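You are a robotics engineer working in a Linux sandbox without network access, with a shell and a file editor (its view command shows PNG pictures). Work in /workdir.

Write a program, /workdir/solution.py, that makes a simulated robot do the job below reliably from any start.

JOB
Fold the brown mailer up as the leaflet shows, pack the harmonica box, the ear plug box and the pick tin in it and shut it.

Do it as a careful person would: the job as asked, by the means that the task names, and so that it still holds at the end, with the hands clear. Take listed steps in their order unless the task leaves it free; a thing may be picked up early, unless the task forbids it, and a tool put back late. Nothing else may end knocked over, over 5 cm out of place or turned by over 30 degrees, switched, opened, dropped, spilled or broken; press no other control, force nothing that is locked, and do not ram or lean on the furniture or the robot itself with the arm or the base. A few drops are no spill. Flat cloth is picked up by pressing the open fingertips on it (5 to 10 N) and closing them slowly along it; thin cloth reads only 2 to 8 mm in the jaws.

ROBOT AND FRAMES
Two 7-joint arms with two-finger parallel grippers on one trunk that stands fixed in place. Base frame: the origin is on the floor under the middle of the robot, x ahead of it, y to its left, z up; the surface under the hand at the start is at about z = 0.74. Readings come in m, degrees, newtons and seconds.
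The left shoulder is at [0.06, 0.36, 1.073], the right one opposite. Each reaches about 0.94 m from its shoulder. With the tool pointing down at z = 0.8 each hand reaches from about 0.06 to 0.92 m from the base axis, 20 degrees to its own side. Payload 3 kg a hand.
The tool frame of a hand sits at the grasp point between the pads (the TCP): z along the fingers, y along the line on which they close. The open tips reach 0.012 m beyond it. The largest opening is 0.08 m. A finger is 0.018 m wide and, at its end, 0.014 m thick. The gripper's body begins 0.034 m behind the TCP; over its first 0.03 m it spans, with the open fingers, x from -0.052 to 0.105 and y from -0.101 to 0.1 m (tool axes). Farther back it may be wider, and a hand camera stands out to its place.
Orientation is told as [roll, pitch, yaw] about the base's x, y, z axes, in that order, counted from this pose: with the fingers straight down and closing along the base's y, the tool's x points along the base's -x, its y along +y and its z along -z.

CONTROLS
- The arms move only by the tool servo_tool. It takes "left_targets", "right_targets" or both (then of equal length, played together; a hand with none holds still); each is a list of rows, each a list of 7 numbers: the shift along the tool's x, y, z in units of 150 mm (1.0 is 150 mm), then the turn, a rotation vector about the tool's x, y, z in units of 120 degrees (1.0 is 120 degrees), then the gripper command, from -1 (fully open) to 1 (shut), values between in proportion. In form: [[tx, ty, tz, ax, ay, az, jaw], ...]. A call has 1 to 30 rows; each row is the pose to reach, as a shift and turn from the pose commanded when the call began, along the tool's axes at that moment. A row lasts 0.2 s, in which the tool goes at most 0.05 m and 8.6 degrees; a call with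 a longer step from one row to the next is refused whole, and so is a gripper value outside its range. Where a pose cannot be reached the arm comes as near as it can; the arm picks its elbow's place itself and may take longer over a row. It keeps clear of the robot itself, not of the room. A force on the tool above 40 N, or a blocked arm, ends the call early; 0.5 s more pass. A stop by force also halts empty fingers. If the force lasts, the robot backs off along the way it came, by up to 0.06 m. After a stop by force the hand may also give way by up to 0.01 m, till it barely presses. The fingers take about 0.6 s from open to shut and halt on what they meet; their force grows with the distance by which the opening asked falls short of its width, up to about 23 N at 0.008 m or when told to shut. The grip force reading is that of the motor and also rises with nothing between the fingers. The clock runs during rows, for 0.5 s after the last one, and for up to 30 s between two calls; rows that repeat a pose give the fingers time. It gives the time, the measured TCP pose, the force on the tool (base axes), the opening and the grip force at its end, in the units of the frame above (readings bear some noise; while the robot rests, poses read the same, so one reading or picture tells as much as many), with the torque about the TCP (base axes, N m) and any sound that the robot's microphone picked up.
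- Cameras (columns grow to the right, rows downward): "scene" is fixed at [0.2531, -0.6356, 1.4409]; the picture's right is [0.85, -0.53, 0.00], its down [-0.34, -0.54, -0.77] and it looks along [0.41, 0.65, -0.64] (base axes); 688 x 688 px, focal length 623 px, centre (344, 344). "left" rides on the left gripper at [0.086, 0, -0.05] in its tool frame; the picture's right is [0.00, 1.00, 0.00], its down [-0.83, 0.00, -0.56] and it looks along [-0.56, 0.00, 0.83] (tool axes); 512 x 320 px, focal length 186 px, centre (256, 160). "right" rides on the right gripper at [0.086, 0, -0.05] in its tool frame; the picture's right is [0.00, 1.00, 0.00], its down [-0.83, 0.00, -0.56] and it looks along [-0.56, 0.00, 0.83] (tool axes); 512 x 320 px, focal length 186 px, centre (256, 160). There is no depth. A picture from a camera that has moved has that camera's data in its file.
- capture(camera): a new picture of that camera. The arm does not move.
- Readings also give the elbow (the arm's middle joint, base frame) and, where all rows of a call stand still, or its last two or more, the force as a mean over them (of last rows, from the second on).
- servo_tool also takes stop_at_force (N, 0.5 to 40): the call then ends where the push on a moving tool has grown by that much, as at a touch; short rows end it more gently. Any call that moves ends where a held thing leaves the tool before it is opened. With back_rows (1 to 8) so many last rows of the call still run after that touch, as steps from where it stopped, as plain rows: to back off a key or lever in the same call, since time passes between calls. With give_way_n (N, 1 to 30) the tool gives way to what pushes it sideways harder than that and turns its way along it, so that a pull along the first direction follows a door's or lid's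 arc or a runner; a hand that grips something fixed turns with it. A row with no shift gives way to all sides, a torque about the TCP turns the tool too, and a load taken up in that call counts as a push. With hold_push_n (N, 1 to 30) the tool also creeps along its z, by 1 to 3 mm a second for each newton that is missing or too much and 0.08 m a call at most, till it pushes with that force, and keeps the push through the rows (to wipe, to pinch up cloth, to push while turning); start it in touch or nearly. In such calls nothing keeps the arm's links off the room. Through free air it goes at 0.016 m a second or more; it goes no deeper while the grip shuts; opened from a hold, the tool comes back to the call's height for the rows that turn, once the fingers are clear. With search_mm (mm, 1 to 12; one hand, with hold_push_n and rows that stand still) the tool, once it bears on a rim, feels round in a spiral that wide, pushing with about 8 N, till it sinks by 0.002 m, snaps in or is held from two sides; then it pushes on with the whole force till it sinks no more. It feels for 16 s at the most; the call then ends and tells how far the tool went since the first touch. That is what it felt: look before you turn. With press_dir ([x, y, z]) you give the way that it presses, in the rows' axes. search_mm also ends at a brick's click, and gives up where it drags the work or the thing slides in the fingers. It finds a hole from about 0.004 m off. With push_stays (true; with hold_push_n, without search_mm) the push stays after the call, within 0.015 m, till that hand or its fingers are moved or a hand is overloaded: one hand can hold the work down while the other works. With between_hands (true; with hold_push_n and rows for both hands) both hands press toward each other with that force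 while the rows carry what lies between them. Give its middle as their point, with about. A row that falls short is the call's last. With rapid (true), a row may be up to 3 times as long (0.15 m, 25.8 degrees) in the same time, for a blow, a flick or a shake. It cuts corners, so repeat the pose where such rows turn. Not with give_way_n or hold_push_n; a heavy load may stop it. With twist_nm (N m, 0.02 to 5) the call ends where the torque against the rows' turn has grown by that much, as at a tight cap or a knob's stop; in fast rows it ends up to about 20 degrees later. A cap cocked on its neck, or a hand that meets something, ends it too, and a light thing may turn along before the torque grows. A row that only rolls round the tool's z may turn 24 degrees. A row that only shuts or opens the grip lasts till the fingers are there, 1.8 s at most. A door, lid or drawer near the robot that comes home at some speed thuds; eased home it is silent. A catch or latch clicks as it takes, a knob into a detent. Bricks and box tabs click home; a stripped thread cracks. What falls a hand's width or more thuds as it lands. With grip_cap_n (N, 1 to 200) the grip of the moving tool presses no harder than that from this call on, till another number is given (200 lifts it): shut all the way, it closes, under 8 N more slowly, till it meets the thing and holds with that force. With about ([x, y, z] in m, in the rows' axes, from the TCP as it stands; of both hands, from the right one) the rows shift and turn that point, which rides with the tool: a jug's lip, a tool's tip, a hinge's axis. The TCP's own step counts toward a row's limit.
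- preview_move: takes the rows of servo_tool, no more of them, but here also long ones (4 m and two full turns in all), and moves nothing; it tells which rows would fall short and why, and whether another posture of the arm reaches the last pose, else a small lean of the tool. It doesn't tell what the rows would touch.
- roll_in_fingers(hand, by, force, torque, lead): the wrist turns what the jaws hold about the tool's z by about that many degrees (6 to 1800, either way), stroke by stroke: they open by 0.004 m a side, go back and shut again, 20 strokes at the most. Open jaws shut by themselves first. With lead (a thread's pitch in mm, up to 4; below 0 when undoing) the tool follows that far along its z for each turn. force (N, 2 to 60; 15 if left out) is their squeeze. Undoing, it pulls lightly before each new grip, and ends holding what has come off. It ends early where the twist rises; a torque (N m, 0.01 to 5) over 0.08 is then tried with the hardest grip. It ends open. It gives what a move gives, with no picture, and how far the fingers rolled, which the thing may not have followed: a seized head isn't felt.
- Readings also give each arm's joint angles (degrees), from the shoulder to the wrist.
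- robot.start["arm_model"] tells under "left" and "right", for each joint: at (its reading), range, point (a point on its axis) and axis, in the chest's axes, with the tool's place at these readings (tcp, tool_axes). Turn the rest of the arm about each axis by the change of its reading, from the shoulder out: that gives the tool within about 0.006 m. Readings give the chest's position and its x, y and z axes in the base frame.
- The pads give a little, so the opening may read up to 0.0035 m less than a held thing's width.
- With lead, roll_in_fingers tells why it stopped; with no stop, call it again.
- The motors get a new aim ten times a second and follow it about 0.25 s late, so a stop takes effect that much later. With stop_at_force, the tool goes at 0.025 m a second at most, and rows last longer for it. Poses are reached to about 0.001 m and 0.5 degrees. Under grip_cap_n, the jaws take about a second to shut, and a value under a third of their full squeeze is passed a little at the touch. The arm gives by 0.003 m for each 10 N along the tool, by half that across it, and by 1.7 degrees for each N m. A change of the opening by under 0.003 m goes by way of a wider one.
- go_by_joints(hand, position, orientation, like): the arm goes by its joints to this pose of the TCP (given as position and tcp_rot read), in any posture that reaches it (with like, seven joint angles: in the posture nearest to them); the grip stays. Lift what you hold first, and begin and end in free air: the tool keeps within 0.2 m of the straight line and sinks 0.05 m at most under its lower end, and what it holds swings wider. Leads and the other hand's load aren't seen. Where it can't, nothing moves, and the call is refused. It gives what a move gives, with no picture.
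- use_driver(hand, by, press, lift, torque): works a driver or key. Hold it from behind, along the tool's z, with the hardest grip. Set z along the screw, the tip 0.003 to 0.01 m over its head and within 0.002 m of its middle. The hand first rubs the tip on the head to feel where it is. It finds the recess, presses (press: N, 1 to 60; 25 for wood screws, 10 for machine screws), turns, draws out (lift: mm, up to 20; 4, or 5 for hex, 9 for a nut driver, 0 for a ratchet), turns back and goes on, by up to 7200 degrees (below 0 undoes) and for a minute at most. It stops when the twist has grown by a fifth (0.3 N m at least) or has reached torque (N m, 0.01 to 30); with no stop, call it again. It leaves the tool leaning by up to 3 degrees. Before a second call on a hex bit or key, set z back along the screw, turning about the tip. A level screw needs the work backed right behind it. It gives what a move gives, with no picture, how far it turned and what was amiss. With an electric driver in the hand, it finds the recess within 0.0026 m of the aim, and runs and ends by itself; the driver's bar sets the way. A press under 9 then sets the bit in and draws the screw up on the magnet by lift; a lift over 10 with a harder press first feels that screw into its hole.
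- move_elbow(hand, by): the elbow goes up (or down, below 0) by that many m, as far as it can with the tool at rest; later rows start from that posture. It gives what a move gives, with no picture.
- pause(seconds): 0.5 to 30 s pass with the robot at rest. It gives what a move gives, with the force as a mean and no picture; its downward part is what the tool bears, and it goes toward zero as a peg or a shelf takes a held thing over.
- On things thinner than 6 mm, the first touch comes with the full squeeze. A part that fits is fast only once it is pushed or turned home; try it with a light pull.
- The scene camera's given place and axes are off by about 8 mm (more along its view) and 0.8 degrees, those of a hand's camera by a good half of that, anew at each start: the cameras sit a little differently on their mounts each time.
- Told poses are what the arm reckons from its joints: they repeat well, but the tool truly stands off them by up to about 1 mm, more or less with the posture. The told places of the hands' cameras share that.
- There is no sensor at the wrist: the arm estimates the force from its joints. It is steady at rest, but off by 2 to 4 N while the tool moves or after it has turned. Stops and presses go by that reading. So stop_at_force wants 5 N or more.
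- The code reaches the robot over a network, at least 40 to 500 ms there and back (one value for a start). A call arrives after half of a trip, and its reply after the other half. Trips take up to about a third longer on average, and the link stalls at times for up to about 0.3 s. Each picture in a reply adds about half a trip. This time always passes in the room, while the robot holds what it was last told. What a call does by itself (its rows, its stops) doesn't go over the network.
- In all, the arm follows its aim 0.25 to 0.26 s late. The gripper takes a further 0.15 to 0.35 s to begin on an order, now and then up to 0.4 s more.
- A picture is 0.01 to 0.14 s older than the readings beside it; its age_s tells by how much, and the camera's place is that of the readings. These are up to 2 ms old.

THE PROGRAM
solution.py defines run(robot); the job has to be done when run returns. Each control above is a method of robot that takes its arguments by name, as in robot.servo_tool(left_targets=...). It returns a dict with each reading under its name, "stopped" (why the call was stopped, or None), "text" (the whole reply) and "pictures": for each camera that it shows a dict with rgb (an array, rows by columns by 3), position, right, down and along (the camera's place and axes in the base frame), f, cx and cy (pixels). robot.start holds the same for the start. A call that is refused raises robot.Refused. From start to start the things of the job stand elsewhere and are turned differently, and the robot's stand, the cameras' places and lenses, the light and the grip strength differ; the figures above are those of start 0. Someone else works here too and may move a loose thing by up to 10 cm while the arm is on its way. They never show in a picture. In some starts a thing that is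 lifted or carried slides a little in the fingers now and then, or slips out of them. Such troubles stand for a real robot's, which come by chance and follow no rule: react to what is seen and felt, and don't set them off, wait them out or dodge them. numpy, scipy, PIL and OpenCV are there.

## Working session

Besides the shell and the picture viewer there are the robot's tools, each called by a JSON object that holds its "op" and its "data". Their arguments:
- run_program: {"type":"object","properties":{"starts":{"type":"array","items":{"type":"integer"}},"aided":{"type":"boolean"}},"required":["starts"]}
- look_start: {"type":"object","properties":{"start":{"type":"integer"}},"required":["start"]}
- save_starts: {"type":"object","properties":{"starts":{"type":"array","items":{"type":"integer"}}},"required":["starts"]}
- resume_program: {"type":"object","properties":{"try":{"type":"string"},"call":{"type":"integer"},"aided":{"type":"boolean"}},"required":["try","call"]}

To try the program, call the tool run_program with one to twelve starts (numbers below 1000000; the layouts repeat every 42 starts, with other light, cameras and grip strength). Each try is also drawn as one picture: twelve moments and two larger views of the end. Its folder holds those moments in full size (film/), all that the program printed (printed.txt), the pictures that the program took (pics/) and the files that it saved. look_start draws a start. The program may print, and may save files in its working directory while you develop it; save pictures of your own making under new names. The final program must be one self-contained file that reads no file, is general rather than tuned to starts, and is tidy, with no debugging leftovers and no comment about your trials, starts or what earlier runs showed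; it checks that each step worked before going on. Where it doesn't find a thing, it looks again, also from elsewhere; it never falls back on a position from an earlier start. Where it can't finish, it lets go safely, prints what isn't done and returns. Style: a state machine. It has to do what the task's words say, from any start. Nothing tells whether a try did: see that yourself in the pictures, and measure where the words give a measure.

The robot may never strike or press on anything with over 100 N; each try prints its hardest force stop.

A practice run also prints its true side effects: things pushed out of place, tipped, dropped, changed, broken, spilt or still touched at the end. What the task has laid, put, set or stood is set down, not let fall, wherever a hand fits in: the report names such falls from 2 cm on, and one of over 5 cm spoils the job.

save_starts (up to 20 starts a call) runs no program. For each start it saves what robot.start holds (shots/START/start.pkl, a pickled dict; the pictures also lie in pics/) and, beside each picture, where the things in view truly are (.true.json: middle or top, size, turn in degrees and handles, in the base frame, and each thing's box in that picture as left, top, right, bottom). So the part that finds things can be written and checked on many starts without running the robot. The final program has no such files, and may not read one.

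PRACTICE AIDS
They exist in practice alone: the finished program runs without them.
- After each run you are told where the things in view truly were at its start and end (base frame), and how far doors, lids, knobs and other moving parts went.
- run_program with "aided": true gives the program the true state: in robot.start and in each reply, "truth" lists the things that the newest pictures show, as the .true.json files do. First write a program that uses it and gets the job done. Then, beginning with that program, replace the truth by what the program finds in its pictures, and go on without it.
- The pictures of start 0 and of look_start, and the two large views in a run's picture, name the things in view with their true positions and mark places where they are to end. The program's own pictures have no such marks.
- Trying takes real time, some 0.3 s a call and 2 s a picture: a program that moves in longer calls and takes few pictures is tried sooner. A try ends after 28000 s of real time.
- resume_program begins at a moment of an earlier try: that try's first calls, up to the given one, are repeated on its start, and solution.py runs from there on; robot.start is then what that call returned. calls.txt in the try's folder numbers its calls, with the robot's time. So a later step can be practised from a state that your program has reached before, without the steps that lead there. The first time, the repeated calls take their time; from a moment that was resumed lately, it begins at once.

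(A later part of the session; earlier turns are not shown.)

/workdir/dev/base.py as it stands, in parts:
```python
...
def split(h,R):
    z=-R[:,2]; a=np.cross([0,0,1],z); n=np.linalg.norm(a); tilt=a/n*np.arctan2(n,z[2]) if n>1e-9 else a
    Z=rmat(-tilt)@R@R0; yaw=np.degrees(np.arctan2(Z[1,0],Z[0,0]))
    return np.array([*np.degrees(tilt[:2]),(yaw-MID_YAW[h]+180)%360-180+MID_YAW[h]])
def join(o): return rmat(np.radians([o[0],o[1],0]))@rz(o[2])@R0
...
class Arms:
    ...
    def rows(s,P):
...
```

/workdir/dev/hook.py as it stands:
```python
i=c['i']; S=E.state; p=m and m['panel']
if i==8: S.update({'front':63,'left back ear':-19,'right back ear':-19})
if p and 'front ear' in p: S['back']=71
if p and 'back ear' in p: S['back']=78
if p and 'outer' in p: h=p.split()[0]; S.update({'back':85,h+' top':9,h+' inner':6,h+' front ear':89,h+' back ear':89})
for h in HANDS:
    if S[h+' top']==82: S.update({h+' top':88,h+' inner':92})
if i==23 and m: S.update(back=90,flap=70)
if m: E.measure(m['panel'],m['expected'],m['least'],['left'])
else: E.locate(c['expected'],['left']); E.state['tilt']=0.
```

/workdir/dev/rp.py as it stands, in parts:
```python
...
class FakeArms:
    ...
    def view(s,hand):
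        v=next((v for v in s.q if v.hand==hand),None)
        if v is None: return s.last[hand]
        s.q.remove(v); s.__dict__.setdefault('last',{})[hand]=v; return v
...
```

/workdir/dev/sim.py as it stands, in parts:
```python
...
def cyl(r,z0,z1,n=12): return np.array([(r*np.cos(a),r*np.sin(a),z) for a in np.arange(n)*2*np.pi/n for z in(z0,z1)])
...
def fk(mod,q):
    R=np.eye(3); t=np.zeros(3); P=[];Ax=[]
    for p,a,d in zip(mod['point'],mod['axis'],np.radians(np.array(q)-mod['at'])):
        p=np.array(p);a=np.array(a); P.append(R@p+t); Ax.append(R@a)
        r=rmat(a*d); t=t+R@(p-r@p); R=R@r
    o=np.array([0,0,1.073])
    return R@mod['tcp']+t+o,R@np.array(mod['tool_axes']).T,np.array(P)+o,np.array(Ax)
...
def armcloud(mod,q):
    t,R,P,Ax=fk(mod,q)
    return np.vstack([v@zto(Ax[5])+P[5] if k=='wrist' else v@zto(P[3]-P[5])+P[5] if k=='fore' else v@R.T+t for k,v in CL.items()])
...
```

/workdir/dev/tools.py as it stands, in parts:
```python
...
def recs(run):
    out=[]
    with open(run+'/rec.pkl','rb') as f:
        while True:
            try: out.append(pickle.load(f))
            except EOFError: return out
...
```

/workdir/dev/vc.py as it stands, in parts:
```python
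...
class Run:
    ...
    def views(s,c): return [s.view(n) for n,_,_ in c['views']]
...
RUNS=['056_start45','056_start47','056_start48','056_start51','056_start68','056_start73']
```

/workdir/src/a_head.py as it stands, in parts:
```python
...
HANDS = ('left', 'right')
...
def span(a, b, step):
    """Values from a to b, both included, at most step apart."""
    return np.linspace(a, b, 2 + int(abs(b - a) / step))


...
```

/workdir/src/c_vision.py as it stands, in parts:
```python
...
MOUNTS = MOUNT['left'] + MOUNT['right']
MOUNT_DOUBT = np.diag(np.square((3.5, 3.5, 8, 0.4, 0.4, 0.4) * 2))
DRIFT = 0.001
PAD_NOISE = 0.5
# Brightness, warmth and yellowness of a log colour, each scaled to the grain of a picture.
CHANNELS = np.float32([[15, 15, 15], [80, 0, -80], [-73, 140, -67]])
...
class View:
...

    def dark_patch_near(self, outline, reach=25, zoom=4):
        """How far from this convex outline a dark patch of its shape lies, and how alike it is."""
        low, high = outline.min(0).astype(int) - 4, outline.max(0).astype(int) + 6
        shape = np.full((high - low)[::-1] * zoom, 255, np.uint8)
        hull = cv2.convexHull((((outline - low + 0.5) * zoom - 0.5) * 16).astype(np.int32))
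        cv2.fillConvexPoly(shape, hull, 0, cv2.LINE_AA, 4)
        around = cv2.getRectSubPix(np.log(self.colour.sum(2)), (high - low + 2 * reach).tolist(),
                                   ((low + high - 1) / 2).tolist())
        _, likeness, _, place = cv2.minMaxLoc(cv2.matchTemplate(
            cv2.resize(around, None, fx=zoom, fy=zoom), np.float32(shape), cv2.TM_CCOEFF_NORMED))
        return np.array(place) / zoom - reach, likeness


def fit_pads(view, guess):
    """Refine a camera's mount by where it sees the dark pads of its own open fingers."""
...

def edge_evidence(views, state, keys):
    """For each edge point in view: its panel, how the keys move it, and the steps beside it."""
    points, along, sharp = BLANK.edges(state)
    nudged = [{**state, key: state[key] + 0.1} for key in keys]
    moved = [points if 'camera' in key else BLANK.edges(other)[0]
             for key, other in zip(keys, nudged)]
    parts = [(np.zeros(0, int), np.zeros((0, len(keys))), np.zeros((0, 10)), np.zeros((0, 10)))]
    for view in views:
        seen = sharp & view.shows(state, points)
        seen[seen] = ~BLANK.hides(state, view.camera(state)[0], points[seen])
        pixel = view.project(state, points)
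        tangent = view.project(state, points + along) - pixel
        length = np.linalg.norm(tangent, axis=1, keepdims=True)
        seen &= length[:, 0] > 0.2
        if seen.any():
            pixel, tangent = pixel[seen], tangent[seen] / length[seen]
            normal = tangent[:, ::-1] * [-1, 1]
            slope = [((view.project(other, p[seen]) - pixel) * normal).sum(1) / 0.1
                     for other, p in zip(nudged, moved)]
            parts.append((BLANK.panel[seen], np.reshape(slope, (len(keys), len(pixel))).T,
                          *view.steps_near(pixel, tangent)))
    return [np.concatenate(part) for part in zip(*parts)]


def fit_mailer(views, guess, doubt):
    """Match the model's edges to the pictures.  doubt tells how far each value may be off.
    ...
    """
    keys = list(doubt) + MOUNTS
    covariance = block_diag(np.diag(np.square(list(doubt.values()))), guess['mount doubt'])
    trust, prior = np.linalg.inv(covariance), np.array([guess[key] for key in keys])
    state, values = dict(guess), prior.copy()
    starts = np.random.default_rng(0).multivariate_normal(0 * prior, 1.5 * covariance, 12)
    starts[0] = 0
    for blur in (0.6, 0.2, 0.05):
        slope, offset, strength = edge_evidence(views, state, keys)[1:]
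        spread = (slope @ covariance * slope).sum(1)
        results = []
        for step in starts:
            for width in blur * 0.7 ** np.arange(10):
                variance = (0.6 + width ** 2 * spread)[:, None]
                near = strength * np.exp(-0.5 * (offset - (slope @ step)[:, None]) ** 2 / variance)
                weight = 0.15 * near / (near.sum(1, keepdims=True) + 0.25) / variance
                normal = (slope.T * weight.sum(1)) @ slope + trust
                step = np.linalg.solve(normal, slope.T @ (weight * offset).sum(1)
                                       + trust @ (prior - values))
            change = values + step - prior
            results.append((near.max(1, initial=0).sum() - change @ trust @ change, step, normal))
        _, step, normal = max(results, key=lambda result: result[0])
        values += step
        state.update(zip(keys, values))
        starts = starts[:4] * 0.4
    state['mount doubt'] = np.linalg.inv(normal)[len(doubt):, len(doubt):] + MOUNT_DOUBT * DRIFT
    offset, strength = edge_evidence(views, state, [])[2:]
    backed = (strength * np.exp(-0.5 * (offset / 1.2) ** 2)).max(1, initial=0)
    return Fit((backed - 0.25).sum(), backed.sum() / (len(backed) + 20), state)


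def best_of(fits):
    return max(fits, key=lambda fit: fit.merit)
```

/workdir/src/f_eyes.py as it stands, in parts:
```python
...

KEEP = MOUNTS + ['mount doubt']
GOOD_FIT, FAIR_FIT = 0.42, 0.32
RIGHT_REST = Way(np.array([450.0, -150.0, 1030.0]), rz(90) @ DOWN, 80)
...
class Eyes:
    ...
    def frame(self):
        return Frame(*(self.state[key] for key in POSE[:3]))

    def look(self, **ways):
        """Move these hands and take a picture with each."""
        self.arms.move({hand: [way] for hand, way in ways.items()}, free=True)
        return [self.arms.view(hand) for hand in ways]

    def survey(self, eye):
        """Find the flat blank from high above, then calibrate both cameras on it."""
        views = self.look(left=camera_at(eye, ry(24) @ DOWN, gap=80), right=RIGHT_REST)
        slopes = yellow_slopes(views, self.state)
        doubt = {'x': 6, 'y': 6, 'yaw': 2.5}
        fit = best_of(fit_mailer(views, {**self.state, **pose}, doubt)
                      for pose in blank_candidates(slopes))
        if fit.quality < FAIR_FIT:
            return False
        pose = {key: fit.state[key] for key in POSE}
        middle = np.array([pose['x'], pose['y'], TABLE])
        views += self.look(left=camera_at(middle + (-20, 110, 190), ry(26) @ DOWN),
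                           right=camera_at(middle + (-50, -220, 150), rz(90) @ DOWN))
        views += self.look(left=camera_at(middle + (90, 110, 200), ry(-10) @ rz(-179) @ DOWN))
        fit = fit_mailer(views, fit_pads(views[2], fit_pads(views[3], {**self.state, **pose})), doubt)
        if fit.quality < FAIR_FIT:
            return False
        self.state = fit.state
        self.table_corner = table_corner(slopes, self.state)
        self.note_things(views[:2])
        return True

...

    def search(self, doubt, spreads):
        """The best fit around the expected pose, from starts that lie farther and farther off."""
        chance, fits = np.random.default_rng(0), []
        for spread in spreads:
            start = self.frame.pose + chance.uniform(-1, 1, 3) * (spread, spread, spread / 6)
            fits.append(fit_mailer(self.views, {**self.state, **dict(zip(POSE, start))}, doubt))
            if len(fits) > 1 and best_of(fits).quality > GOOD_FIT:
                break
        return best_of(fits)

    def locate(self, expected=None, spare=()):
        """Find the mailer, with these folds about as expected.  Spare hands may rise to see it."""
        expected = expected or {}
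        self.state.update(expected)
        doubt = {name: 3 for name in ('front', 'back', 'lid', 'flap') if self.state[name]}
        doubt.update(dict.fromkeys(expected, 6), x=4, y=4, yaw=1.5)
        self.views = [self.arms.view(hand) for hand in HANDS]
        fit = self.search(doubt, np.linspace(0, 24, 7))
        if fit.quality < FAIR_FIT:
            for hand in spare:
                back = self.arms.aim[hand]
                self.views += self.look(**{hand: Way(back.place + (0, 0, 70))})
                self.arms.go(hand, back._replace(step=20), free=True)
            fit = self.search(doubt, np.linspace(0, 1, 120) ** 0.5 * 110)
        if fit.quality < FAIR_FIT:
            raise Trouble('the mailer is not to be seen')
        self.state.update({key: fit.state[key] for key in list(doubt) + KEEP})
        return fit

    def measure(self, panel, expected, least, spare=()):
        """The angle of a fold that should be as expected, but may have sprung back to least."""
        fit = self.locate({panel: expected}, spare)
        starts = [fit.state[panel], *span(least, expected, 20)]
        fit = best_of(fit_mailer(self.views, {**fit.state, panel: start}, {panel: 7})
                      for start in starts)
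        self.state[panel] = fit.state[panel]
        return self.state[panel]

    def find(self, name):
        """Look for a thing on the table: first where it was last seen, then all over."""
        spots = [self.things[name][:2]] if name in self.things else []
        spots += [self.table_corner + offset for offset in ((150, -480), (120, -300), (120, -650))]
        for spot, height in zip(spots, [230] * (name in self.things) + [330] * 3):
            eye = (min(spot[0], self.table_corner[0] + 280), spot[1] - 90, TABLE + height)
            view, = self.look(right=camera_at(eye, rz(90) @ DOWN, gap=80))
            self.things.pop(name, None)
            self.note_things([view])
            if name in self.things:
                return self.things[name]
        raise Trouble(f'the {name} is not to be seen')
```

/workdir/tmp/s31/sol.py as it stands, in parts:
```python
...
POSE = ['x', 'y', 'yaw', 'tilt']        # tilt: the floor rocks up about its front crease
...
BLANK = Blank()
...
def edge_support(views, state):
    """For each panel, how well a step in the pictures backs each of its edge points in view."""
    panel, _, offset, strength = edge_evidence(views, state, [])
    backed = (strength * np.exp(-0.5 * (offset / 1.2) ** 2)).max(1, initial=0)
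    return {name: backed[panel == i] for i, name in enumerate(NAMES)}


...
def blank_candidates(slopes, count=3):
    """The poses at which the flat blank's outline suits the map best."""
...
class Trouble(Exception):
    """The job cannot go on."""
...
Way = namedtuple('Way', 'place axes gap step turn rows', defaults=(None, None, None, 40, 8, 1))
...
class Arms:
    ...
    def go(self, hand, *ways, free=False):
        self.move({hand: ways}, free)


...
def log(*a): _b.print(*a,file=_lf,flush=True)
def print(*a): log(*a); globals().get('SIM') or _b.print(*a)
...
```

View /workdir/v/a.png

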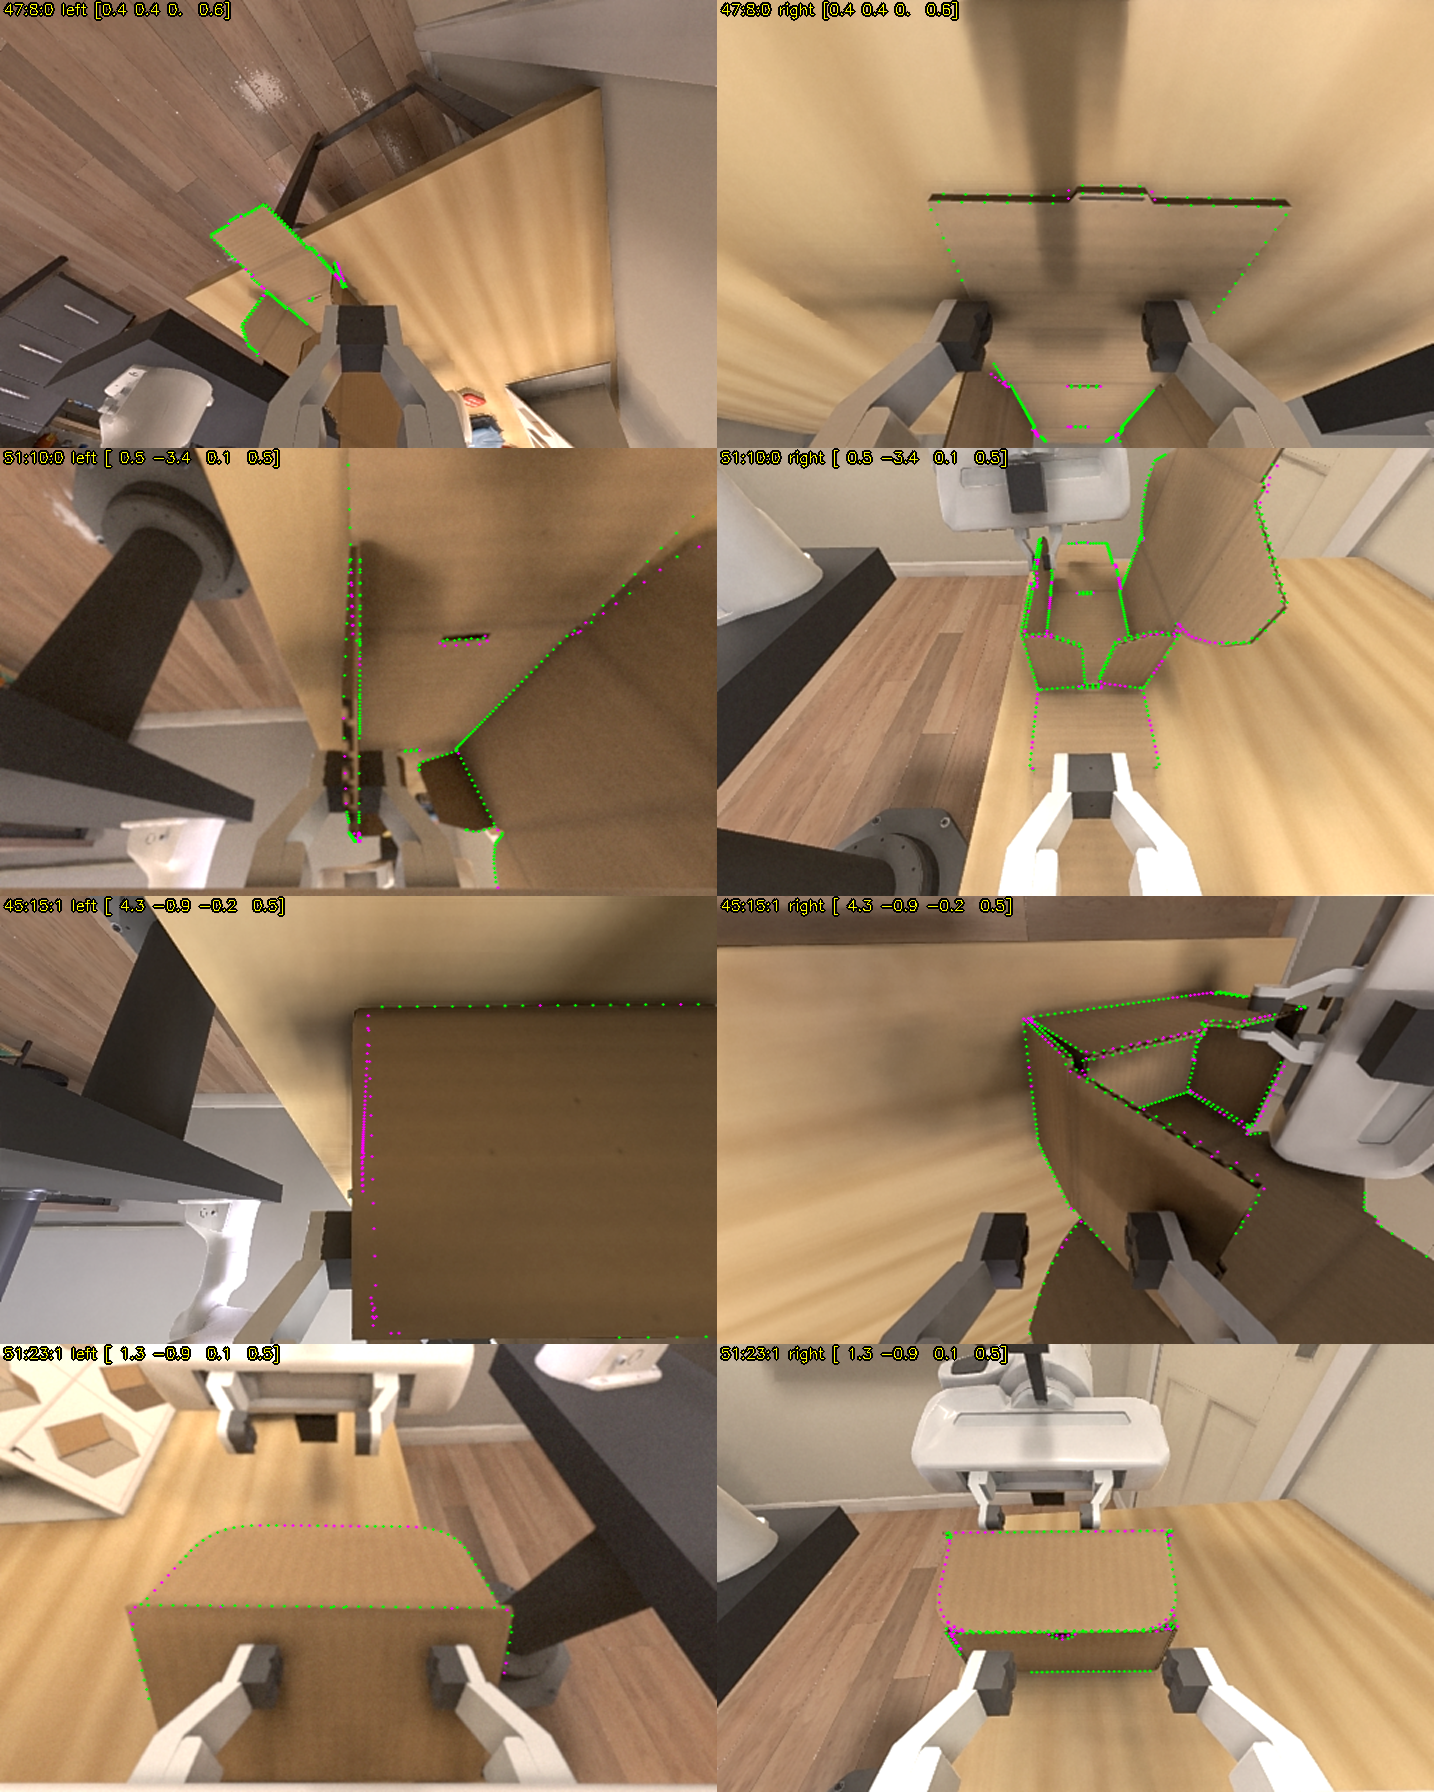

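```bash
cd /workdir && python3 - <<'E'
p='/workdir/src/c_vision.py'; s=open(p).read()
s=s.replace('''def best_of(fits):
    return max(fits, key=lambda fit: fit.merit)
''','''def best_of(fits, head_start=0.0):
    """The best fit; the first one, which is the expected one, may be given a head start."""
    return max(fits, key=lambda fit: fit.merit + head_start * (fit is fits[0]))
''')
open(p,'w').write(s)
p='/workdir/src/f_eyes.py'; s=open(p).read()
s=s.replace('''best_of(fit_mailer(views, {**self.state, **pose}, doubt)
                      for pose in blank_candidates(slopes))''','''best_of([fit_mailer(views, {**self.state, **pose}, doubt)
                       for pose in blank_candidates(slopes)])''')
a=s.index('    def search'); b=s.index('    def find(')
s=s[:a]+'''    def search(self, doubt, spreads):
        """The best fit around the expected pose, from starts that lie farther and farther off."""
        chance = np.random.default_rng(0)
        fits = [fit_mailer(self.views, self.state, {**doubt, 'x': TIGHT, 'y': TIGHT, 'yaw': 0.8})]
        for spread in spreads:
            start = self.frame.pose + chance.uniform(-1, 1, 3) * (spread, spread, spread / 6)
            fits.append(fit_mailer(self.views, {**self.state, **dict(zip(POSE, start))}, doubt))
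            if best_of(fits).quality > GOOD_FIT:
                break
        return best_of(fits, HEAD)

    def locate(self, expected=None, spare=()):
        """Find the mailer, with these folds about as expected.  Spare hands may rise to see it."""
        expected = expected or {}
        self.state.update(expected)
        doubt = {name: 3 for name in ('front', 'back', 'lid', 'flap') if self.state[name]}
        doubt.update(dict.fromkeys(expected, 6), x=4, y=4, yaw=1.5)
        self.views = [self.arms.view(hand) for hand in HANDS]
        fit = self.search(doubt, np.linspace(0, 24, 7))
        if fit.quality < FAIR_FIT:
            for hand in spare:
                back = self.arms.aim[hand]
                self.views += self.look(**{hand: Way(back.place + (0, 0, 70))})
                self.arms.go(hand, back._replace(step=20), free=True)
            fit = self.search(doubt, np.linspace(0, 1, 120) ** 0.5 * 110)
        if fit.quality < FAIR_FIT:
            raise Trouble('the mailer is not to be seen')
        self.state.update(fit.state if fit.quality > GOOD_FIT else {key: fit.state[key] for key in doubt})
        return fit

    def measure(self, panel, expected, least, spare=()):
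        """The angle of a fold that should be as expected, but may have sprung back to least."""
        self.locate({panel: expected}, spare)
        fits = [fit_mailer(self.views, {**self.state, panel: start}, {panel: 7})
                for start in (self.state[panel], *span(least, expected, 20))]
        self.state[panel] = best_of(fits, HEAD2).state[panel]
        return self.state[panel]

'''+s[b:]
s=s.replace("KEEP = MOUNTS + ['mount doubt']\n","TIGHT, HEAD, HEAD2 = 1.5, 15, 4\n")
open(p,'w').write(s)
E
dev/py dev/rp.py "PAD_NOISE=1e4"; dev/py dev/rp.py "TIGHT=1."; dev/py dev/rp.py "DRIFT=0.0"; dev/py dev/rp.py -v
```

```text
rms [0.81 1.14 0.2  0.55 0.82] max [4.14 3.08 0.57 0.64 1.55] n>2: 13 of 119 []
rms [0.85 0.99 0.21 0.55 0.79] max [4.59 3.57 0.6  0.65 1.56] n>2: 7 of 119 []
rms [0.95 1.22 0.2  0.54 0.82] max [4.   3.71 0.61 0.64 1.53] n>2: 14 of 119 []
2 14 mean [-0.8 -0.1] max [1.9 1.7 0.3] q0.53 0.4s | 9 -0 10 11 11 11 11
3 6 mean [-0.4  0.5] max [1.5 1.9 0.3] q0.55 0.8s | 67 66 68 67 66 66
4 4 mean [-0.7  0.1] max [2.2 0.4 0.2] q0.55 0.6s | 66 66
5 10 mean [-0.1  0.8] max [1.4 1.9 0.3] q0.47 1.0s | 67 66 68 67 66
6 5 mean [-0.2  0.6] max [0.9 1.6 0.5] q0.46 1.0s | 27 26 28 27 27
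7 10 mean [-0.4  0. ] max [4.3 1.1 2.6] q0.35 12.5s back:-4 | 74 74 60 74 74
8 5 mean [0.5 0.3] max [1.1 1.  0.3] q0.59 0.6s back:5 | 93 94 89 95 91
9 15 mean [0.2 0.1] max [0.8 0.9 0.2] q0.53 1.1s right front ear:3 | 62 91 62 90 61 84 63 93 61 90
10 5 mean [ 0.3 -1. ] max [1.2 3.  0.3] q0.51 1.5s | 85 87 87 91 88
11 15 mean [ 0.4 -0.5] max [1.  2.9 0.2] q0.44 1.1s | 87 86 86 87 86 91 86 92 86 90
12 6 mean [-0.1 -0.3] max [0.9 0.9 0.3] q0.48 1.6s | 83 -18 86 83 89 85
13 5 mean [0.4 0.6] max [0.7 2.  0.2] q0.48 0.8s | 91 90 91 90 91
14 5 mean [0.2 0.1] max [1.3 1.1 0.4] q0.45 1.2s | 83 83 82 84 83
15 9 mean [ 0.7 -0.5] max [4.  2.4 0.6] q0.42 1.0s right outer:31 | 87 85 87 11 91 86 83 87 84
16 2 mean [ 1.3 -2.5] max [1.6 2.6 0.3] q0.44 0.8s front:-3 | 92
17 3 mean [ 0.7 -1.7] max [0.8 1.9 0.1] q0.54 0.8s left wing:-5 | 87 89
18 1 mean [ 0.7 -1.7] max [0.7 1.7 0. ] q0.57 0.9s | -69
19 1 mean [-0.3 -1. ] max [0.3 1.  0.2] q0.62 0.3s |
20 1 mean [ 0.6 -1.5] max [0.6 1.5 0.3] q0.58 0.3s |
21 1 mean [ 0.6 -1.4] max [0.6 1.4 0.4] q0.60 0.4s |
22 1 mean [ 0.2 -1.8] max [0.2 1.8 0.3] q0.57 0.3s |
23 2 mean [ 0.7 -1.2] max [1.2 1.8 0.3] q0.48 0.8s | 44
24 1 mean [ 1.2 -0.4] max [1.2 0.4 0.1] q0.52 0.7s | 103
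25 2 mean [1.4 0.2] max [1.4 0.3 0.4] q0.59 0.8s | 90 93
[ 0.3 -1.8 -0.9] [ 1.1 -1.  -0.1] [ 1.1 -1.3 -0.5] [ 0.7 -0.8  1. ] [-0.6 -0.6 -0.8] [ 0.5  0.  -1.4] [ 3.9 -1.  -1.1] [ 6.  -0.3 -1. ] [ 1.1  4.8 -0.6] [-0.3  0.5  0.2] [ 0.7 -0.7  0.3] [ 1.6 -2.5  0.3] [ 0.9 -2.4  0.2] [-0.3 -2.3  0.1] [ 0.2 -1.6  0.9]
rms [0.84 1.05 0.21 0.55 0.82] max [4.   3.04 0.58 0.65 1.57] n>2: 10 of 119 []
```

```bash
cd /workdir && sed -i 's/TIGHT, HEAD, HEAD2 = 1.5, 15, 4/TIGHT, HEAD, HEAD2 = 1.0, 15, 4/' src/f_eyes.py; dev/py dev/rp.py -v "PAD_NOISE=1e4;DRIFT=.003" | grep -E '^([2-6] |1[3-6] |rms)'; dev/py dev/rp.py -v "DRIFT=.003" | grep -E '^([2-6] |1[3-6] |rms)'
```

```text
2 14 mean [-0.3  0.6] max [1.6 2.4 0.3] q0.54 0.5s | 10 -0 10 11 11 11 11
3 6 mean [-0.3  0.8] max [1.2 2.5 0.3] q0.56 0.8s | 67 66 68 67 66 66
4 4 mean [-0.7  0.1] max [1.8 0.2 0.3] q0.56 0.6s | 66 66
5 10 mean [-0.2  1. ] max [1.2 2.5 0.3] q0.46 1.0s | 67 66 68 67 66
6 5 mean [-0.3  0.8] max [1.1 2.1 0.5] q0.47 1.0s | 27 26 28 27 27
13 5 mean [0.3 0.5] max [0.8 1.9 0.2] q0.50 0.8s | 91 90 91 90 91
14 5 mean [0.3 0.1] max [1.7 1.1 0.5] q0.46 1.2s | 83 84 82 84 83
15 9 mean [ 0.8 -0.5] max [4.7 2.5 0.6] q0.44 1.1s right outer:13 | 87 85 87 11 73 86 83 87 84
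16 2 mean [ 1.  -2.7] max [1.2 2.8 0.3] q0.44 0.7s | 93
rms [0.86 1.08 0.21 0.56 0.81] max [4.67 2.82 0.61 0.64 1.55] n>2: 13 of 119 []
2 14 mean [-0.7  0.1] max [1.6 1.3 0.4] q0.52 0.4s | 9 -0 10 11 11 11 11
3 6 mean [-0.5  0.4] max [1.7 1.9 0.3] q0.55 0.8s | 67 66 68 67 66 66
4 4 mean [-0.8 -0.1] max [2.  0.5 0.2] q0.55 0.6s | 66 66
5 10 mean [-0.3  0.8] max [1.6 2.  0.3] q0.47 1.1s | 67 66 68 67 66
6 5 mean [-0.3  0.6] max [1.  1.6 0.5] q0.47 1.0s | 27 26 28 27 27
13 5 mean [0.4 0.5] max [0.7 1.9 0.2] q0.49 0.7s | 91 90 91 90 91
14 5 mean [ 0.4 -0.1] max [1.9 1.6 0.5] q0.47 1.2s | 83 84 83 84 83
15 9 mean [ 0.7 -0.7] max [4.4 2.7 0.6] q0.44 1.0s right outer:13 | 87 85 87 8 73 86 84 87 84
16 2 mean [ 1.1 -2.6] max [1.2 2.6 0.4] q0.46 0.7s front:-3 | 93
rms [0.88 1.03 0.22 0.56 0.8 ] max [4.36 2.7  0.63 0.65 1.51] n>2: 9 of 119 []
```

```bash
cd /workdir && python3 - <<'E'
p='/workdir/src/c_vision.py'; s=open(p).read()
a=s.index('\n    def dark_patch_near'); b=s.index('def edge_evidence'); open('dev/pads_unused.txt','w').write(s[a:b]); s=s[:a]+'\n\n'+s[b:]
s=s.replace("DRIFT = 0.001\nPAD_NOISE = 0.5\n","").replace("MOUNT_DOUBT * DRIFT","MOUNT_DOUBT / 300")
s=s.replace('"""For each edge point in view: its panel, how the keys move it, and the steps beside it."""','"""For each edge point in view: how the keys move it, and the steps beside it."""')
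s=s.replace("[(np.zeros(0, int), np.zeros((0, len(keys)))","[(np.zeros((0, len(keys)))").replace("(BLANK.panel[seen], np.reshape","(np.reshape").replace("keys)[1:]\n","keys)\n").replace("offset, strength = edge_evidence(views, state, [])[2:]","_, offset, strength = edge_evidence(views, state, [])")
open(p,'w').write(s)
p='/workdir/src/f_eyes.py'; s=open(p).read()
s=s.replace("fit_pads(views[2], fit_pads(views[3], {**self.state, **pose}))","{**self.state, **pose}").replace("TIGHT, HEAD, HEAD2 = 1.0, 15, 4\n","").replace("TIGHT","1").replace("HEAD2","head_start=4").replace("HEAD","head_start=15")
open(p,'w').write(s)
E
sed -n '/-- 11 /,/-- 13 /p' runs/056_start47/log.txt | cut -c1-150 | tail -24; sed -n '/-- 4 /,$p' runs/056_start73/log.txt | cut -c1-220; grep -h NOTE runs/056_*/log.txt | grep -v 'held thing\|click' | cut -c1-230
```

```text
  loc #138 q=0.38/525 v2 0.9s moved 1 0 -0 err 1.0 0.0 0.1
  meas LFE=88 (43/54) true 86
-- 12 fold the left back ear #138
  12.1 #139 t=332 L80 r3[-0 -2 16] 
  12.2 #140 t=333 L80 r3[-0 -3 15]  NOTE left hand OOR: row 5 (row 5: the arm would meet the other arm; short by 0.012 m and 7.0 degrees)
  12.3 #141 t=336 L70 r3[1 -2 14]  NOTE left hand OOR: row 11 (row 11: the arm would meet the other arm; short by 0.006 m and 0.0 degrees)
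  12.4 #142 t=337 L0 r3[1 -2 14] 
  12.5 #143 t=343 l0 r3[1 -2 14] 
  12.6 #144 t=344 L0 r3[2 -2 14]  NOTE left hand OOR: row 3 (row 3: the arm would meet the other arm; short by 0.005 m and 0.0 degrees)
  loc #146 q=0.37/669 v2 0.9s moved 0 -0 -0 err 1.2 -0.5 0.0
  meas LBE=-32 (5/52) true -18
  RESCUE angle
  AGAIN fold the left back ear False
-- 12 fold the left back ear #146
  12.7 #147 t=353 L0 r3[2 -2 13] 
  12.8 #148 t=361 L80 r3[1 -3 12] 
  12.9 #149 t=362 L80 r3[2 -2 12] 
  12.10 #150 t=367 L0 r3[1 -3 13] BW=77 LBE=144 | 475 354 -1 0
  12.11 #151 t=372 l0 r3[2 -2 11] 
  12.12 #152 t=376 L0 r3[1 -2 12]  | 475 355 0 0
  loc #154 q=0.45/693 v2 0.3s moved 1 -1 0 err -0.0 -0.0 0.1
  meas LBE=87 (27/63) true 144
  RESCUE angle
-- 13 straighten the back wall #154
-- 4 turn the blank to the robot #28
  loc #30 q=0.58/470 v2 0.2s moved 0 0 -0 err -0.8 0.0 -0.2
  meas FW=66 (78/126) true 67
  4.1 #31 t=64 l50[-1 7 19] R50 
  4.2 #32 t=67 l50[-1 7 19] R3 
  4.3 #33 t=69 L50 r3  | 488 138 112 0
  4.4 #34 t=72 L50 r3  | 487 139 112 0
  4.5 #35 t=78 l50[-2 7 0] R3  | 499 300 45 0
  loc #37 q=0.50/910 v2 0.3s moved -1 -0 0 err -1.6 -0.2 0.1
  4.6 #38 t=81 l50[-3 7 -0] R50 
  4.7 #39 t=83 l50[-2 7 -0] R50  NOTE right hand OOR: row 2 (row 2: the arm would meet the other arm; short by 0.03 m and 0.0 degrees)
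Stopped at "turn the blank to the robot": a pose is out of reach.
Not done: turn the blank to the robot, slide the blank into place, crease the back wall, raise the back wall, set the back wall, fold the right front ear, fold the right back ear, fold the left front ear, fold the left b
  4.8 #40 t=86 L60[-2 7 -0] r50 
  4.9 #41 t=87 l60[-2 8 -0] R60  NOTE right hand OOR: row 4 (row 4: the arm would meet the other arm; short by 0.01 m and 0.0 degrees)
END FW=66 BW=-0 LID=0 LFE=-0 LBE=0 LW=0 LO=0 LT=-0 LI=-0 RFE=0 RBE=0 RW=0 RO=0 RT=-0 RI=-0
  12.2 #140 t=333 L80 r3[-0 -3 15]  NOTE left hand OOR: row 5 (row 5: the arm would meet the other arm; short by 0.012 m and 7.0 degrees)
  12.3 #141 t=336 L70 r3[1 -2 14]  NOTE left hand OOR: row 11 (row 11: the arm would meet the other arm; short by 0.006 m and 0.0 degrees)
  12.6 #144 t=344 L0 r3[2 -2 14]  NOTE left hand OOR: row 3 (row 3: the arm would meet the other arm; short by 0.005 m and 0.0 degrees)
  14.22 #184 t=438 L9 r3  | 474 356 0 0 NOTE stopped in row 2 (left hand): the force on the tool passed its limit at 40 N 
  14.23 #185 t=441 L9 R3  NOTE stopped in row 11 (left hand): the force on the tool passed its limit at 42 N 
  14.24 #186 t=444 L9[-0 0 7] R3[3 4 6] LT=72 | 475 357 0 0 NOTE stopped in row 11 (left hand): the force on the tool passed its limit at 43 N 
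  7.6 #55 t=149 L0 r56 BW=101 LID=4 TF=-6 | 446 149 10 0 NOTE stopped in row 21 (right hand): the force on the tool passed its limit at 40 N 
  9.7 #81 t=236 l3[0 2 10] R0 BW=72 RFE=138 | 449 152 12 0 NOTE right hand OOR: row 15 (row 15: the arm would meet the other arm; short by 0.007 m and 0.0 degrees)
  4.7 #39 t=83 l50[-2 7 -0] R50  NOTE right hand OOR: row 2 (row 2: the arm would meet the other arm; short by 0.03 m and 0.0 degrees)
  4.9 #41 t=87 l60[-2 8 -0] R60  NOTE right hand OOR: row 4 (row 4: the arm would meet the other arm; short by 0.01 m and 0.0 degrees)
```

```bash
cd /workdir && cat > tmp/t8.py <<'E'
from vc import *
import sim
from scipy.spatial import cKDTree
L5=sim.cloud(np.vstack([sim.cyl(52,60,125,16)[:,[0,2,1]],sim.cyl(55,200,265,16)]),14)
def cloud(mod,q):
    t,R,P,Ax=sim.fk(mod,q); f=Ax[4]*np.sign(Ax[4]@(P[3]-P[5])); a=Ax[5]
    return np.vstack([sim.armcloud(mod,q),L5@np.array([np.cross(a,f),a,f])+P[5]])*1000
CN=np.r_[sim.CN,['L5']*len(L5)]
for name in RUNS:
    r=Run(name); mod=r.R[0][2]['arm_model']; tag={int(l.split('#')[1].split()[0]):l.split()[0] for l in open(r.dir+'/log.txt') if re.match(r'  \d+\.\d+ #',l)}; o=[]
    for n in tag:
        A,B=(cloud(mod[h],r.read[n][h+'_joint angles']) for h in HANDS); d,j=cKDTree(A).query(B,distance_upper_bound=60); i=d.argmin(); oor='other arm' in r.R[n][2]['text']
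        if d[i]<26 or oor: o.append(f"{tag[n]}:{d[i]:.0f}"+(f"{CN[j[i]]}/{CN[i]}" if d[i]<60 else '')+'!!'*oor)
    print(name,*o)
r=Run('056_start47')
for n in (138,139,140,141,142,144,147,148,149,150): print(n,r.read[n]['left_joint angles'],r.read[n]['left_elbow'],r.read[n]['right_joint angles'],r.read[n]['right_elbow'])
r=Run('056_start45')
for n in (104,105,106,107): print(n,r.read[n]['left_joint angles'],r.read[n]['left_elbow'],r.read[n]['right_joint angles'],r.read[n]['right_elbow'])
E
dev/py tmp/t8.py
```

```text
056_start45 14.11:5wrist/L5 14.12:6wrist/L5 14.13:5wrist/L5 14.14:6wrist/L5 14.15:5wrist/L5 14.16:6wrist/L5 14.17:6wrist/L5 14.18:4wrist/L5 15.1:6wrist/L5 15.15:25blk/body 15.16:22blk/body 15.18:25blk/body 15.19:23blk/body 15.20:26blk/body 15.21:26blk/body 15.22:26blk/body 15.23:26blk/body 15.26:13blk/body
056_start47 9.7:25wrist/L5 9.8:24wrist/L5 12.2:inf!! 12.3:59fore/L5!! 12.6:59fore/L5!! 14.11:21body/blk 14.12:23body/blk 14.13:25body/blk 14.16:23body/blk 14.17:24body/blk 14.18:26body/blk 14.19:25body/blk 14.20:26body/blk 14.21:26body/blk 14.22:25body/blk 14.23:25body/blk 14.24:25body/blk
056_start48 2.5:18wrist/L5 2.6:7wrist/L5 2.7:11wrist/L5 3.2:11wrist/L5 3.3:11wrist/L5 9.7:8wrist/L5!! 9.8:7wrist/L5 11.2:25wrist/L5 11.3:25wrist/L5 11.4:20wrist/L5 11.5:21wrist/L5 11.7:19wrist/L5 11.8:20wrist/L5 14.11:3wrist/L5 14.12:3wrist/L5 14.13:2wrist/L5 14.14:3wrist/L5 14.15:1wrist/L5 14.16:1wrist/L5 14.17:2wrist/L5 14.18:7wrist/L5 15.1:10wrist/L5
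056_start51 3.2:21wrist/L5 3.3:21wrist/L5 9.7:4wrist/L5 9.8:4wrist/L5 11.2:26wrist/L5 11.3:25wrist/L5 14.11:3wrist/L5 14.12:2wrist/L5 14.13:5wrist/L5 14.14:4wrist/L5 14.15:5wrist/L5 14.16:5wrist/L5 14.17:5wrist/L5 14.18:3wrist/L5 15.1:2wrist/L5 15.15:18wrist/L5 15.16:16wrist/L5 15.17:21wrist/L5 15.18:16wrist/L5 15.19:17wrist/L5 15.20:19wrist/L5 15.21:20wrist/L5 15.22:20wrist/L5 15.23:20wrist/L5 15.24:13wrist/L5 16.1:12wrist/L5 16.2:13wrist/L5 17.3:2fore/L5 17.4:3fore/L5 17.5:14wrist/l7 17.6:14wrist/l7 25.2:26cam/cam 25.3:25tip/tip
056_start68 2.7:25wrist/pilot 3.2:17wrist/L5 3.3:17wrist/L5 9.7:6wrist/L5 9.8:6wrist/L5 14.11:3wrist/L5 14.12:4wrist/L5 14.13:5wrist/L5 14.14:4wrist/L5 14.15:3wrist/L5 14.16:2wrist/L5 14.17:3wrist/L5 14.18:3wrist/L5 14.19:3wrist/L5 14.20:3wrist/L5 14.21:1wrist/L5 15.1:4wrist/L5 15.15:20wrist/L5 15.16:18wrist/L5 15.17:21wrist/L5 15.18:19wrist/L5 15.19:21wrist/L5 15.20:23wrist/L5 15.21:23wrist/L5 15.22:23wrist/L5 15.23:22wrist/L5 15.24:23wrist/L5 15.25:16wrist/L5 15.26:9wrist/L5 15.28:8wrist/L5
056_start73 2.4:13wrist/L5 2.5:1wrist/L5 2.6:4wrist/L5 2.7:3wrist/L5 4.1:15wrist/L5 4.2:14wrist/L5 4.7:inf!! 4.9:inf!!
138 [-104.3, 18.1, 78.0, 151.2, 0.2, 33.7, -115.5] [0.1099, 0.4908, 1.3677] [-68.1, -82.6, 109.1, 92.6, 116.5, 59.4, -83.6] [0.0141, -0.0371, 1.0869]
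139 [-157.1, -24.6, 115.7, 128.9, 48.5, 79.3, 18.7] [0.2399, 0.3649, 1.345] [-68.1, -82.6, 109.1, 92.6, 116.5, 59.4, -83.5] [0.0141, -0.0371, 1.0869]
140 [-163.6, -77.8, 104.1, 109.4, 82.3, 140.7, -0.5] [0.3829, 0.349, 1.12] [-68.1, -82.5, 109.1, 92.6, 116.4, 59.4, -83.5] [0.0141, -0.0371, 1.0869]
141 [-163.6, -72.9, 115.9, 109.3, 85.1, 133.6, 4.3] [0.3807, 0.3429, 1.1318] [-68.1, -82.6, 109.1, 92.6, 116.4, 59.4, -83.5] [0.0141, -0.0371, 1.0869]
142 [-163.5, -72.7, 116.1, 109.0, 85.7, 133.4, 4.6] [0.381, 0.3419, 1.1319] [-68.1, -82.6, 109.1, 92.6, 116.4, 59.4, -83.5] [0.0141, -0.0371, 1.0869]
144 [-163.7, -72.8, 115.9, 109.5, 85.0, 133.6, 3.6] [0.381, 0.343, 1.132] [-68.1, -82.6, 109.1, 92.6, 116.4, 59.4, -83.5] [0.0141, -0.0371, 1.0869]
147 [-126.7, -66.5, 82.1, 135.7, 69.9, 93.4, -124.6] [0.296, 0.1799, 1.2091] [-68.1, -82.6, 109.1, 92.6, 116.5, 59.3, -83.5] [0.0141, -0.0371, 1.0869]
148 [-84.0, 67.0, 50.4, 107.7, 10.3, 73.1, 49.6] [0.1561, 0.663, 1.1479] [-68.1, -82.5, 109.1, 92.6, 116.3, 59.5, -83.5] [0.0141, -0.0371, 1.0869]
149 [-83.5, 66.1, 51.0, 111.8, 11.6, 69.1, 49.3] [0.159, 0.661, 1.1542] [-68.1, -82.5, 109.1, 92.6, 116.3, 59.5, -83.5] [0.0141, -0.0371, 1.0869]
150 [-85.5, 65.1, 52.1, 122.3, 12.1, 60.7, 47.6] [0.149, 0.662, 1.1601] [-68.0, -82.5, 109.2, 92.8, 116.6, 59.2, -83.5] [0.0141, -0.0371, 1.0869]
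104 [-32.4, 4.7, 13.8, 148.2, 29.6, 37.7, -134.3] [0.1599, 0.4, 1.3811] [-68.2, -84.1, 107.3, 94.8, 118.9, 62.3, -84.8] [0.015, -0.0371, 1.0809]
105 [-45.2, 11.6, 9.7, 130.9, 30.7, 65.1, 34.1] [0.1711, 0.4519, 1.3659] [-68.2, -84.1, 107.3, 94.8, 118.8, 62.3, -84.9] [0.015, -0.0371, 1.0809]
106 [-45.3, 47.4, 14.8, 107.8, 46.5, 83.4, 27.1] [0.277, 0.549, 1.2282] [-68.2, -84.1, 107.3, 94.7, 118.7, 62.4, -84.8] [0.016, -0.037, 1.081]
107 [-44.6, 44.3, 17.2, 117.4, 49.5, 77.4, 23.4] [0.2739, 0.5369, 1.2441] [-68.1, -84.2, 107.3, 95.0, 118.8, 62.0, -84.7] [0.015, -0.0371, 1.0809]
```

```bash
cd /workdir && cat > dev/jt.py <<'E'
import sys,re; from tools import *
def tags(d): return {int(l.split('#')[1].split()[0]):l.split()[0] for l in open(d+'/log.txt') if re.match(r'  \d+\.\d+ #',l)}
if __name__=='__main__':
  for d in sys.argv[2:]:
    R=recs(d); h=sys.argv[1]; last=None; o=[]; rg=np.array(R[0][2]['arm_model'][h]['range'])
    for n,t in tags(d).items():
        q=R[n][2].get(h+'_joint angles')
        if q is None: continue
        q=np.array(q); m=np.minimum(q-rg[:,0],rg[:,1]-q)
        if last is None or abs(q-last)[[0,2]].max()>18 or (m.min()<8 and abs(q-last).max()>10): o.append(t+':'+','.join(f'{x:.0f}'+'!'*bool(k<8) for x,k in zip(q,m))); last=q
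    print(d[-2:],*o)
  print(rg.tolist())
E
dev/py dev/jt.py left runs/056_start{47,45,51,68}; dev/py dev/jt.py right runs/056_start{47,51}
```

```text
47 0.1:4,-26,5,147,3,59,8 0.5:-30,19,30,133,-25,22,-158 1.1:-51,-1,36,142,6,30,-198 0.7:-25,18,55,100,-3,90,31 0.8:-39,38,36,105,-24,72,9 0.9:-83,39,70,134,-63,37,-146 2.2:-59,54,51,119,-34,38,-90 4.4:-112,28,87,132,-36,52,-121 6.1:-65,62,58,109,-41,65,-142 6.7:-85,52,67,102,-35,85,-161 7.1:-61,43,32,95,26,74,37 8.1:-62,42,53,99,-38,65,-122 9.1:-110,19,78,134,-8,51,-116 9.2:-90,25,62,162,-6,14,-114 11.4:-117,23,93,161,-3,26,-111 11.6:-92,23,59,159,-9,20,-114 11.9:-104,18,78,151,0,34,-116 12.1:-157!,-25,116,129,48,79,19 12.2:-164!,-78,104,109,82,141,-0 12.3:-164!,-73,116,109,85,134,4 12.7:-127,-66,82,136,70,93,-125 12.8:-84,67,50,108,10,73,50 13.2:-92,43,70,129,18,60,58 13.4:-117,24,88,137,-34,47,-5 14.4:-100,55,58,123,-33,51,-20 14.8:-108,44,77,144,-26,44,-7 14.11:-66,24,45,149,-52,21,27 14.26:-135,30,124,148,-31,55,12
45 0.1:4,-24,5,157,3,47,6 0.5:-32,15,29,138,-20,20,-165 7.1:-31,39,-3,92,47,84,27 8.2:-19,42,23,99,-18,59,-161 9.1:-43,5,13,132,15,52,-131 14.11:-9,17,1,150,-0,13,-8
51 0.1:11,-14,8,149,3,45,16 0.5:-20,15,28,138,-23,21,-151 6.7:-42,31,26,102,-1,74,-173 7.1:-26,38,2,95,50,75,33 8.2:-12,51,26,82,-20,66,-154 9.1:-37,6,19,132,17,49,-120 14.11:2,21,1,142,-1,17,5 15.2:-20,6,1,131,18,49,-121 17.11:-38,37,12,114,57,89,-152 18.1:-10,3,12,124,28,56,-106 25.4:10,4,0,137,31,42,71
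68 0.1:8,-4,7,124,1,60,15 0.5:-14,11,28,142,-25,20,-143 5.4:-32,-6,20,142,3,43,-134 7.8:-23,26,2,115,56,71,41 8.2:-12,42,26,100,-18,58,-151 9.1:-34,-4,17,144,22,47,-124 9.2:-15,11,27,159,73,17,-152 12.1:-42,2,19,145,40,58,37 14.11:8,15,1,153,2,12,6 15.2:0,-4,-18,144,18,46,-122
[[-164.0, 164.0], [-99.0, 99.0], [-164.0, 164.0], [6.0, 174.0], [-164.0, 164.0], [-33.0, 179.0], [-209.0, 119.0]]
47 0.1:26,-15,2,142,1,53,28 0.2:-44,-41,67,139,41,66,-93 0.4:-91,-57,123,97,55,59,-77 0.5:-53,-57,70,138,54,77,58 0.8:-90,-64,124,82,55,64,-65 2.1:-62,-62,108,110,67,51,5 2.4:-84,-75,118,88,70,50,5 4.6:-63,-84,106,79,56,53,100 4.7:-18,-37,56,159,32,19,61 4.8:-44,-41,67,139,41,66,-93 4.9:-94,-50,133,91,64,67,-120 5.4:-74,-66,134,93,79,18,-77 6.3:-99,-61,134,70,70,65,-67 6.8:-74,-66,134,92,79,18,-76 10.1:-71,-44,114,119,100,54,74 10.2:-100,-65,137,97,145,75,47 11.1:-52,-70,89,122,88,79,-85 11.2:-68,-82,109,93,116,60,-83
51 0.1:21,-15,7,142,2,53,26 0.2:-44,-41,66,139,41,66,-93 0.4:-84,-51,120,113,57,53,-85 3.2:-107,-55,135,94,71,62,-122 5.5:-84,-56,140,103,94,16,-105 6.3:-106,-54,134,80,67,67,-78 6.8:-84,-56,140,103,93,15,-105 10.1:-81,-42,111,123,96,62,63 10.2:-112,-63,138,100,135,84,43 11.1:-61,-66,88,127,85,79,-100 11.2:-73,-75,111,105,115,64,-99 15.7:-62,-70,88,121,72,81,-2 15.8:-85,-68,112,122,108,73,-31 16.3:-111,-62,129,101,138,93,-130 17.2:-63,-56,92,126,79,71,-100 17.3:-80,-79,110,82,77,68,-69 19.3:-54,-54,70,136,54,80,-188 19.4:28,-15,0,142,-0,53,-62 22.7:53,49,-7,75,6,56,50 23.2:-44,-41,67,139,41,66,-93 23.3:-101,-49,128,117,128,78,36
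[[-164.0, 164.0], [-99.0, 99.0], [-164.0, 164.0], [6.0, 174.0], [-164.0, 164.0], [-33.0, 179.0], [-209.0, 119.0]]
```

```bash
cd /workdir && dev/py - <<'E'
from tools import *
from scipy.spatial.transform import Rotation as Ro
for s,ns in (('47',(140,141,144)),('48',(81,)),('73',(39,))):
    R=recs('runs/056_start'+s)
    for n in ns:
        c,k,r=R[n]; h='left' if 'left_targets' in k else 'right'; p=R[n-1][2]; A=Ro.from_euler('xyz',p[h+'_tcp_rot'],degrees=True).as_matrix()@np.diag([-1,1,-1]); rows=np.array(k[h+'_targets'])
        P=np.array(p[h+'_position'])*1000+rows[:,:3]@A.T*150; d=np.linalg.norm(P-np.array(r[h+'_position'])*1000,axis=1)
        print(s,n,len(rows),'nearest row',d.argmin()+1,d.min().round(1),'stopped:',r['stopped'],[l for l in r['text'].split('\n') if 'reach' in l],[x for x in r if not x.startswith(('left_','right_'))])
R=recs('runs/056_start47'); print(R[184][2]['stopped']); print(R[173][2]['stopped'])
E
```

```text
47 140 13 nearest row 4 1.5 stopped: None ['left hand out of reach, approached as far as the arm can: row 5 (row 5: the arm would meet the other arm; short by 0.012 m and 7.0 degrees)'] ['stopped', 'text', 't', 'left hand out of reach, approached as far as the arm can', "left joints allow a turn about the tool's z of", 'chest position', 'chest axes', 'truth']
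47 141 30 nearest row 10 1.4 stopped: None ['left hand out of reach, approached as far as the arm can: row 11 (row 11: the arm would meet the other arm; short by 0.006 m and 0.0 degrees)'] ['stopped', 'text', 't', 'left hand out of reach, approached as far as the arm can', "left joints allow a turn about the tool's z of", 'chest position', 'chest axes', 'truth']
47 144 13 nearest row 2 1.1 stopped: None ['left hand out of reach, approached as far as the arm can: row 3 (row 3: the arm would meet the other arm; short by 0.005 m and 0.0 degrees)'] ['stopped', 'text', 't', 'left hand out of reach, approached as far as the arm can', "left joints allow a turn about the tool's z of", 'chest position', 'chest axes', 'truth']
48 81 15 nearest row 14 1.3 stopped: None ['right hand out of reach, approached as far as the arm can: row 15 (row 15: the arm would meet the other arm; short by 0.007 m and 0.0 degrees)'] ['stopped', 'text', 't', 'right hand out of reach, approached as far as the arm can', "right joints allow a turn about the tool's z of", 'chest position', 'chest axes', 'stops so far', 'truth']
73 39 14 nearest row 1 0.5 stopped: None ['right hand out of reach, approached as far as the arm can: row 2 (row 2: the arm would meet the other arm; short by 0.03 m and 0.0 degrees)'] ['stopped', 'text', 't', 'right hand out of reach, approached as far as the arm can', "right joints allow a turn about the tool's z of", 'chest position', 'chest axes', 'truth']
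stopped in row 2 (left hand): the force on the tool passed its limit at 40 N (the readings are from after the stop); the commanded pose is now the measured one
stopped in row 16 (left hand): the held thing left the tool; the commanded pose is now the measured one
```

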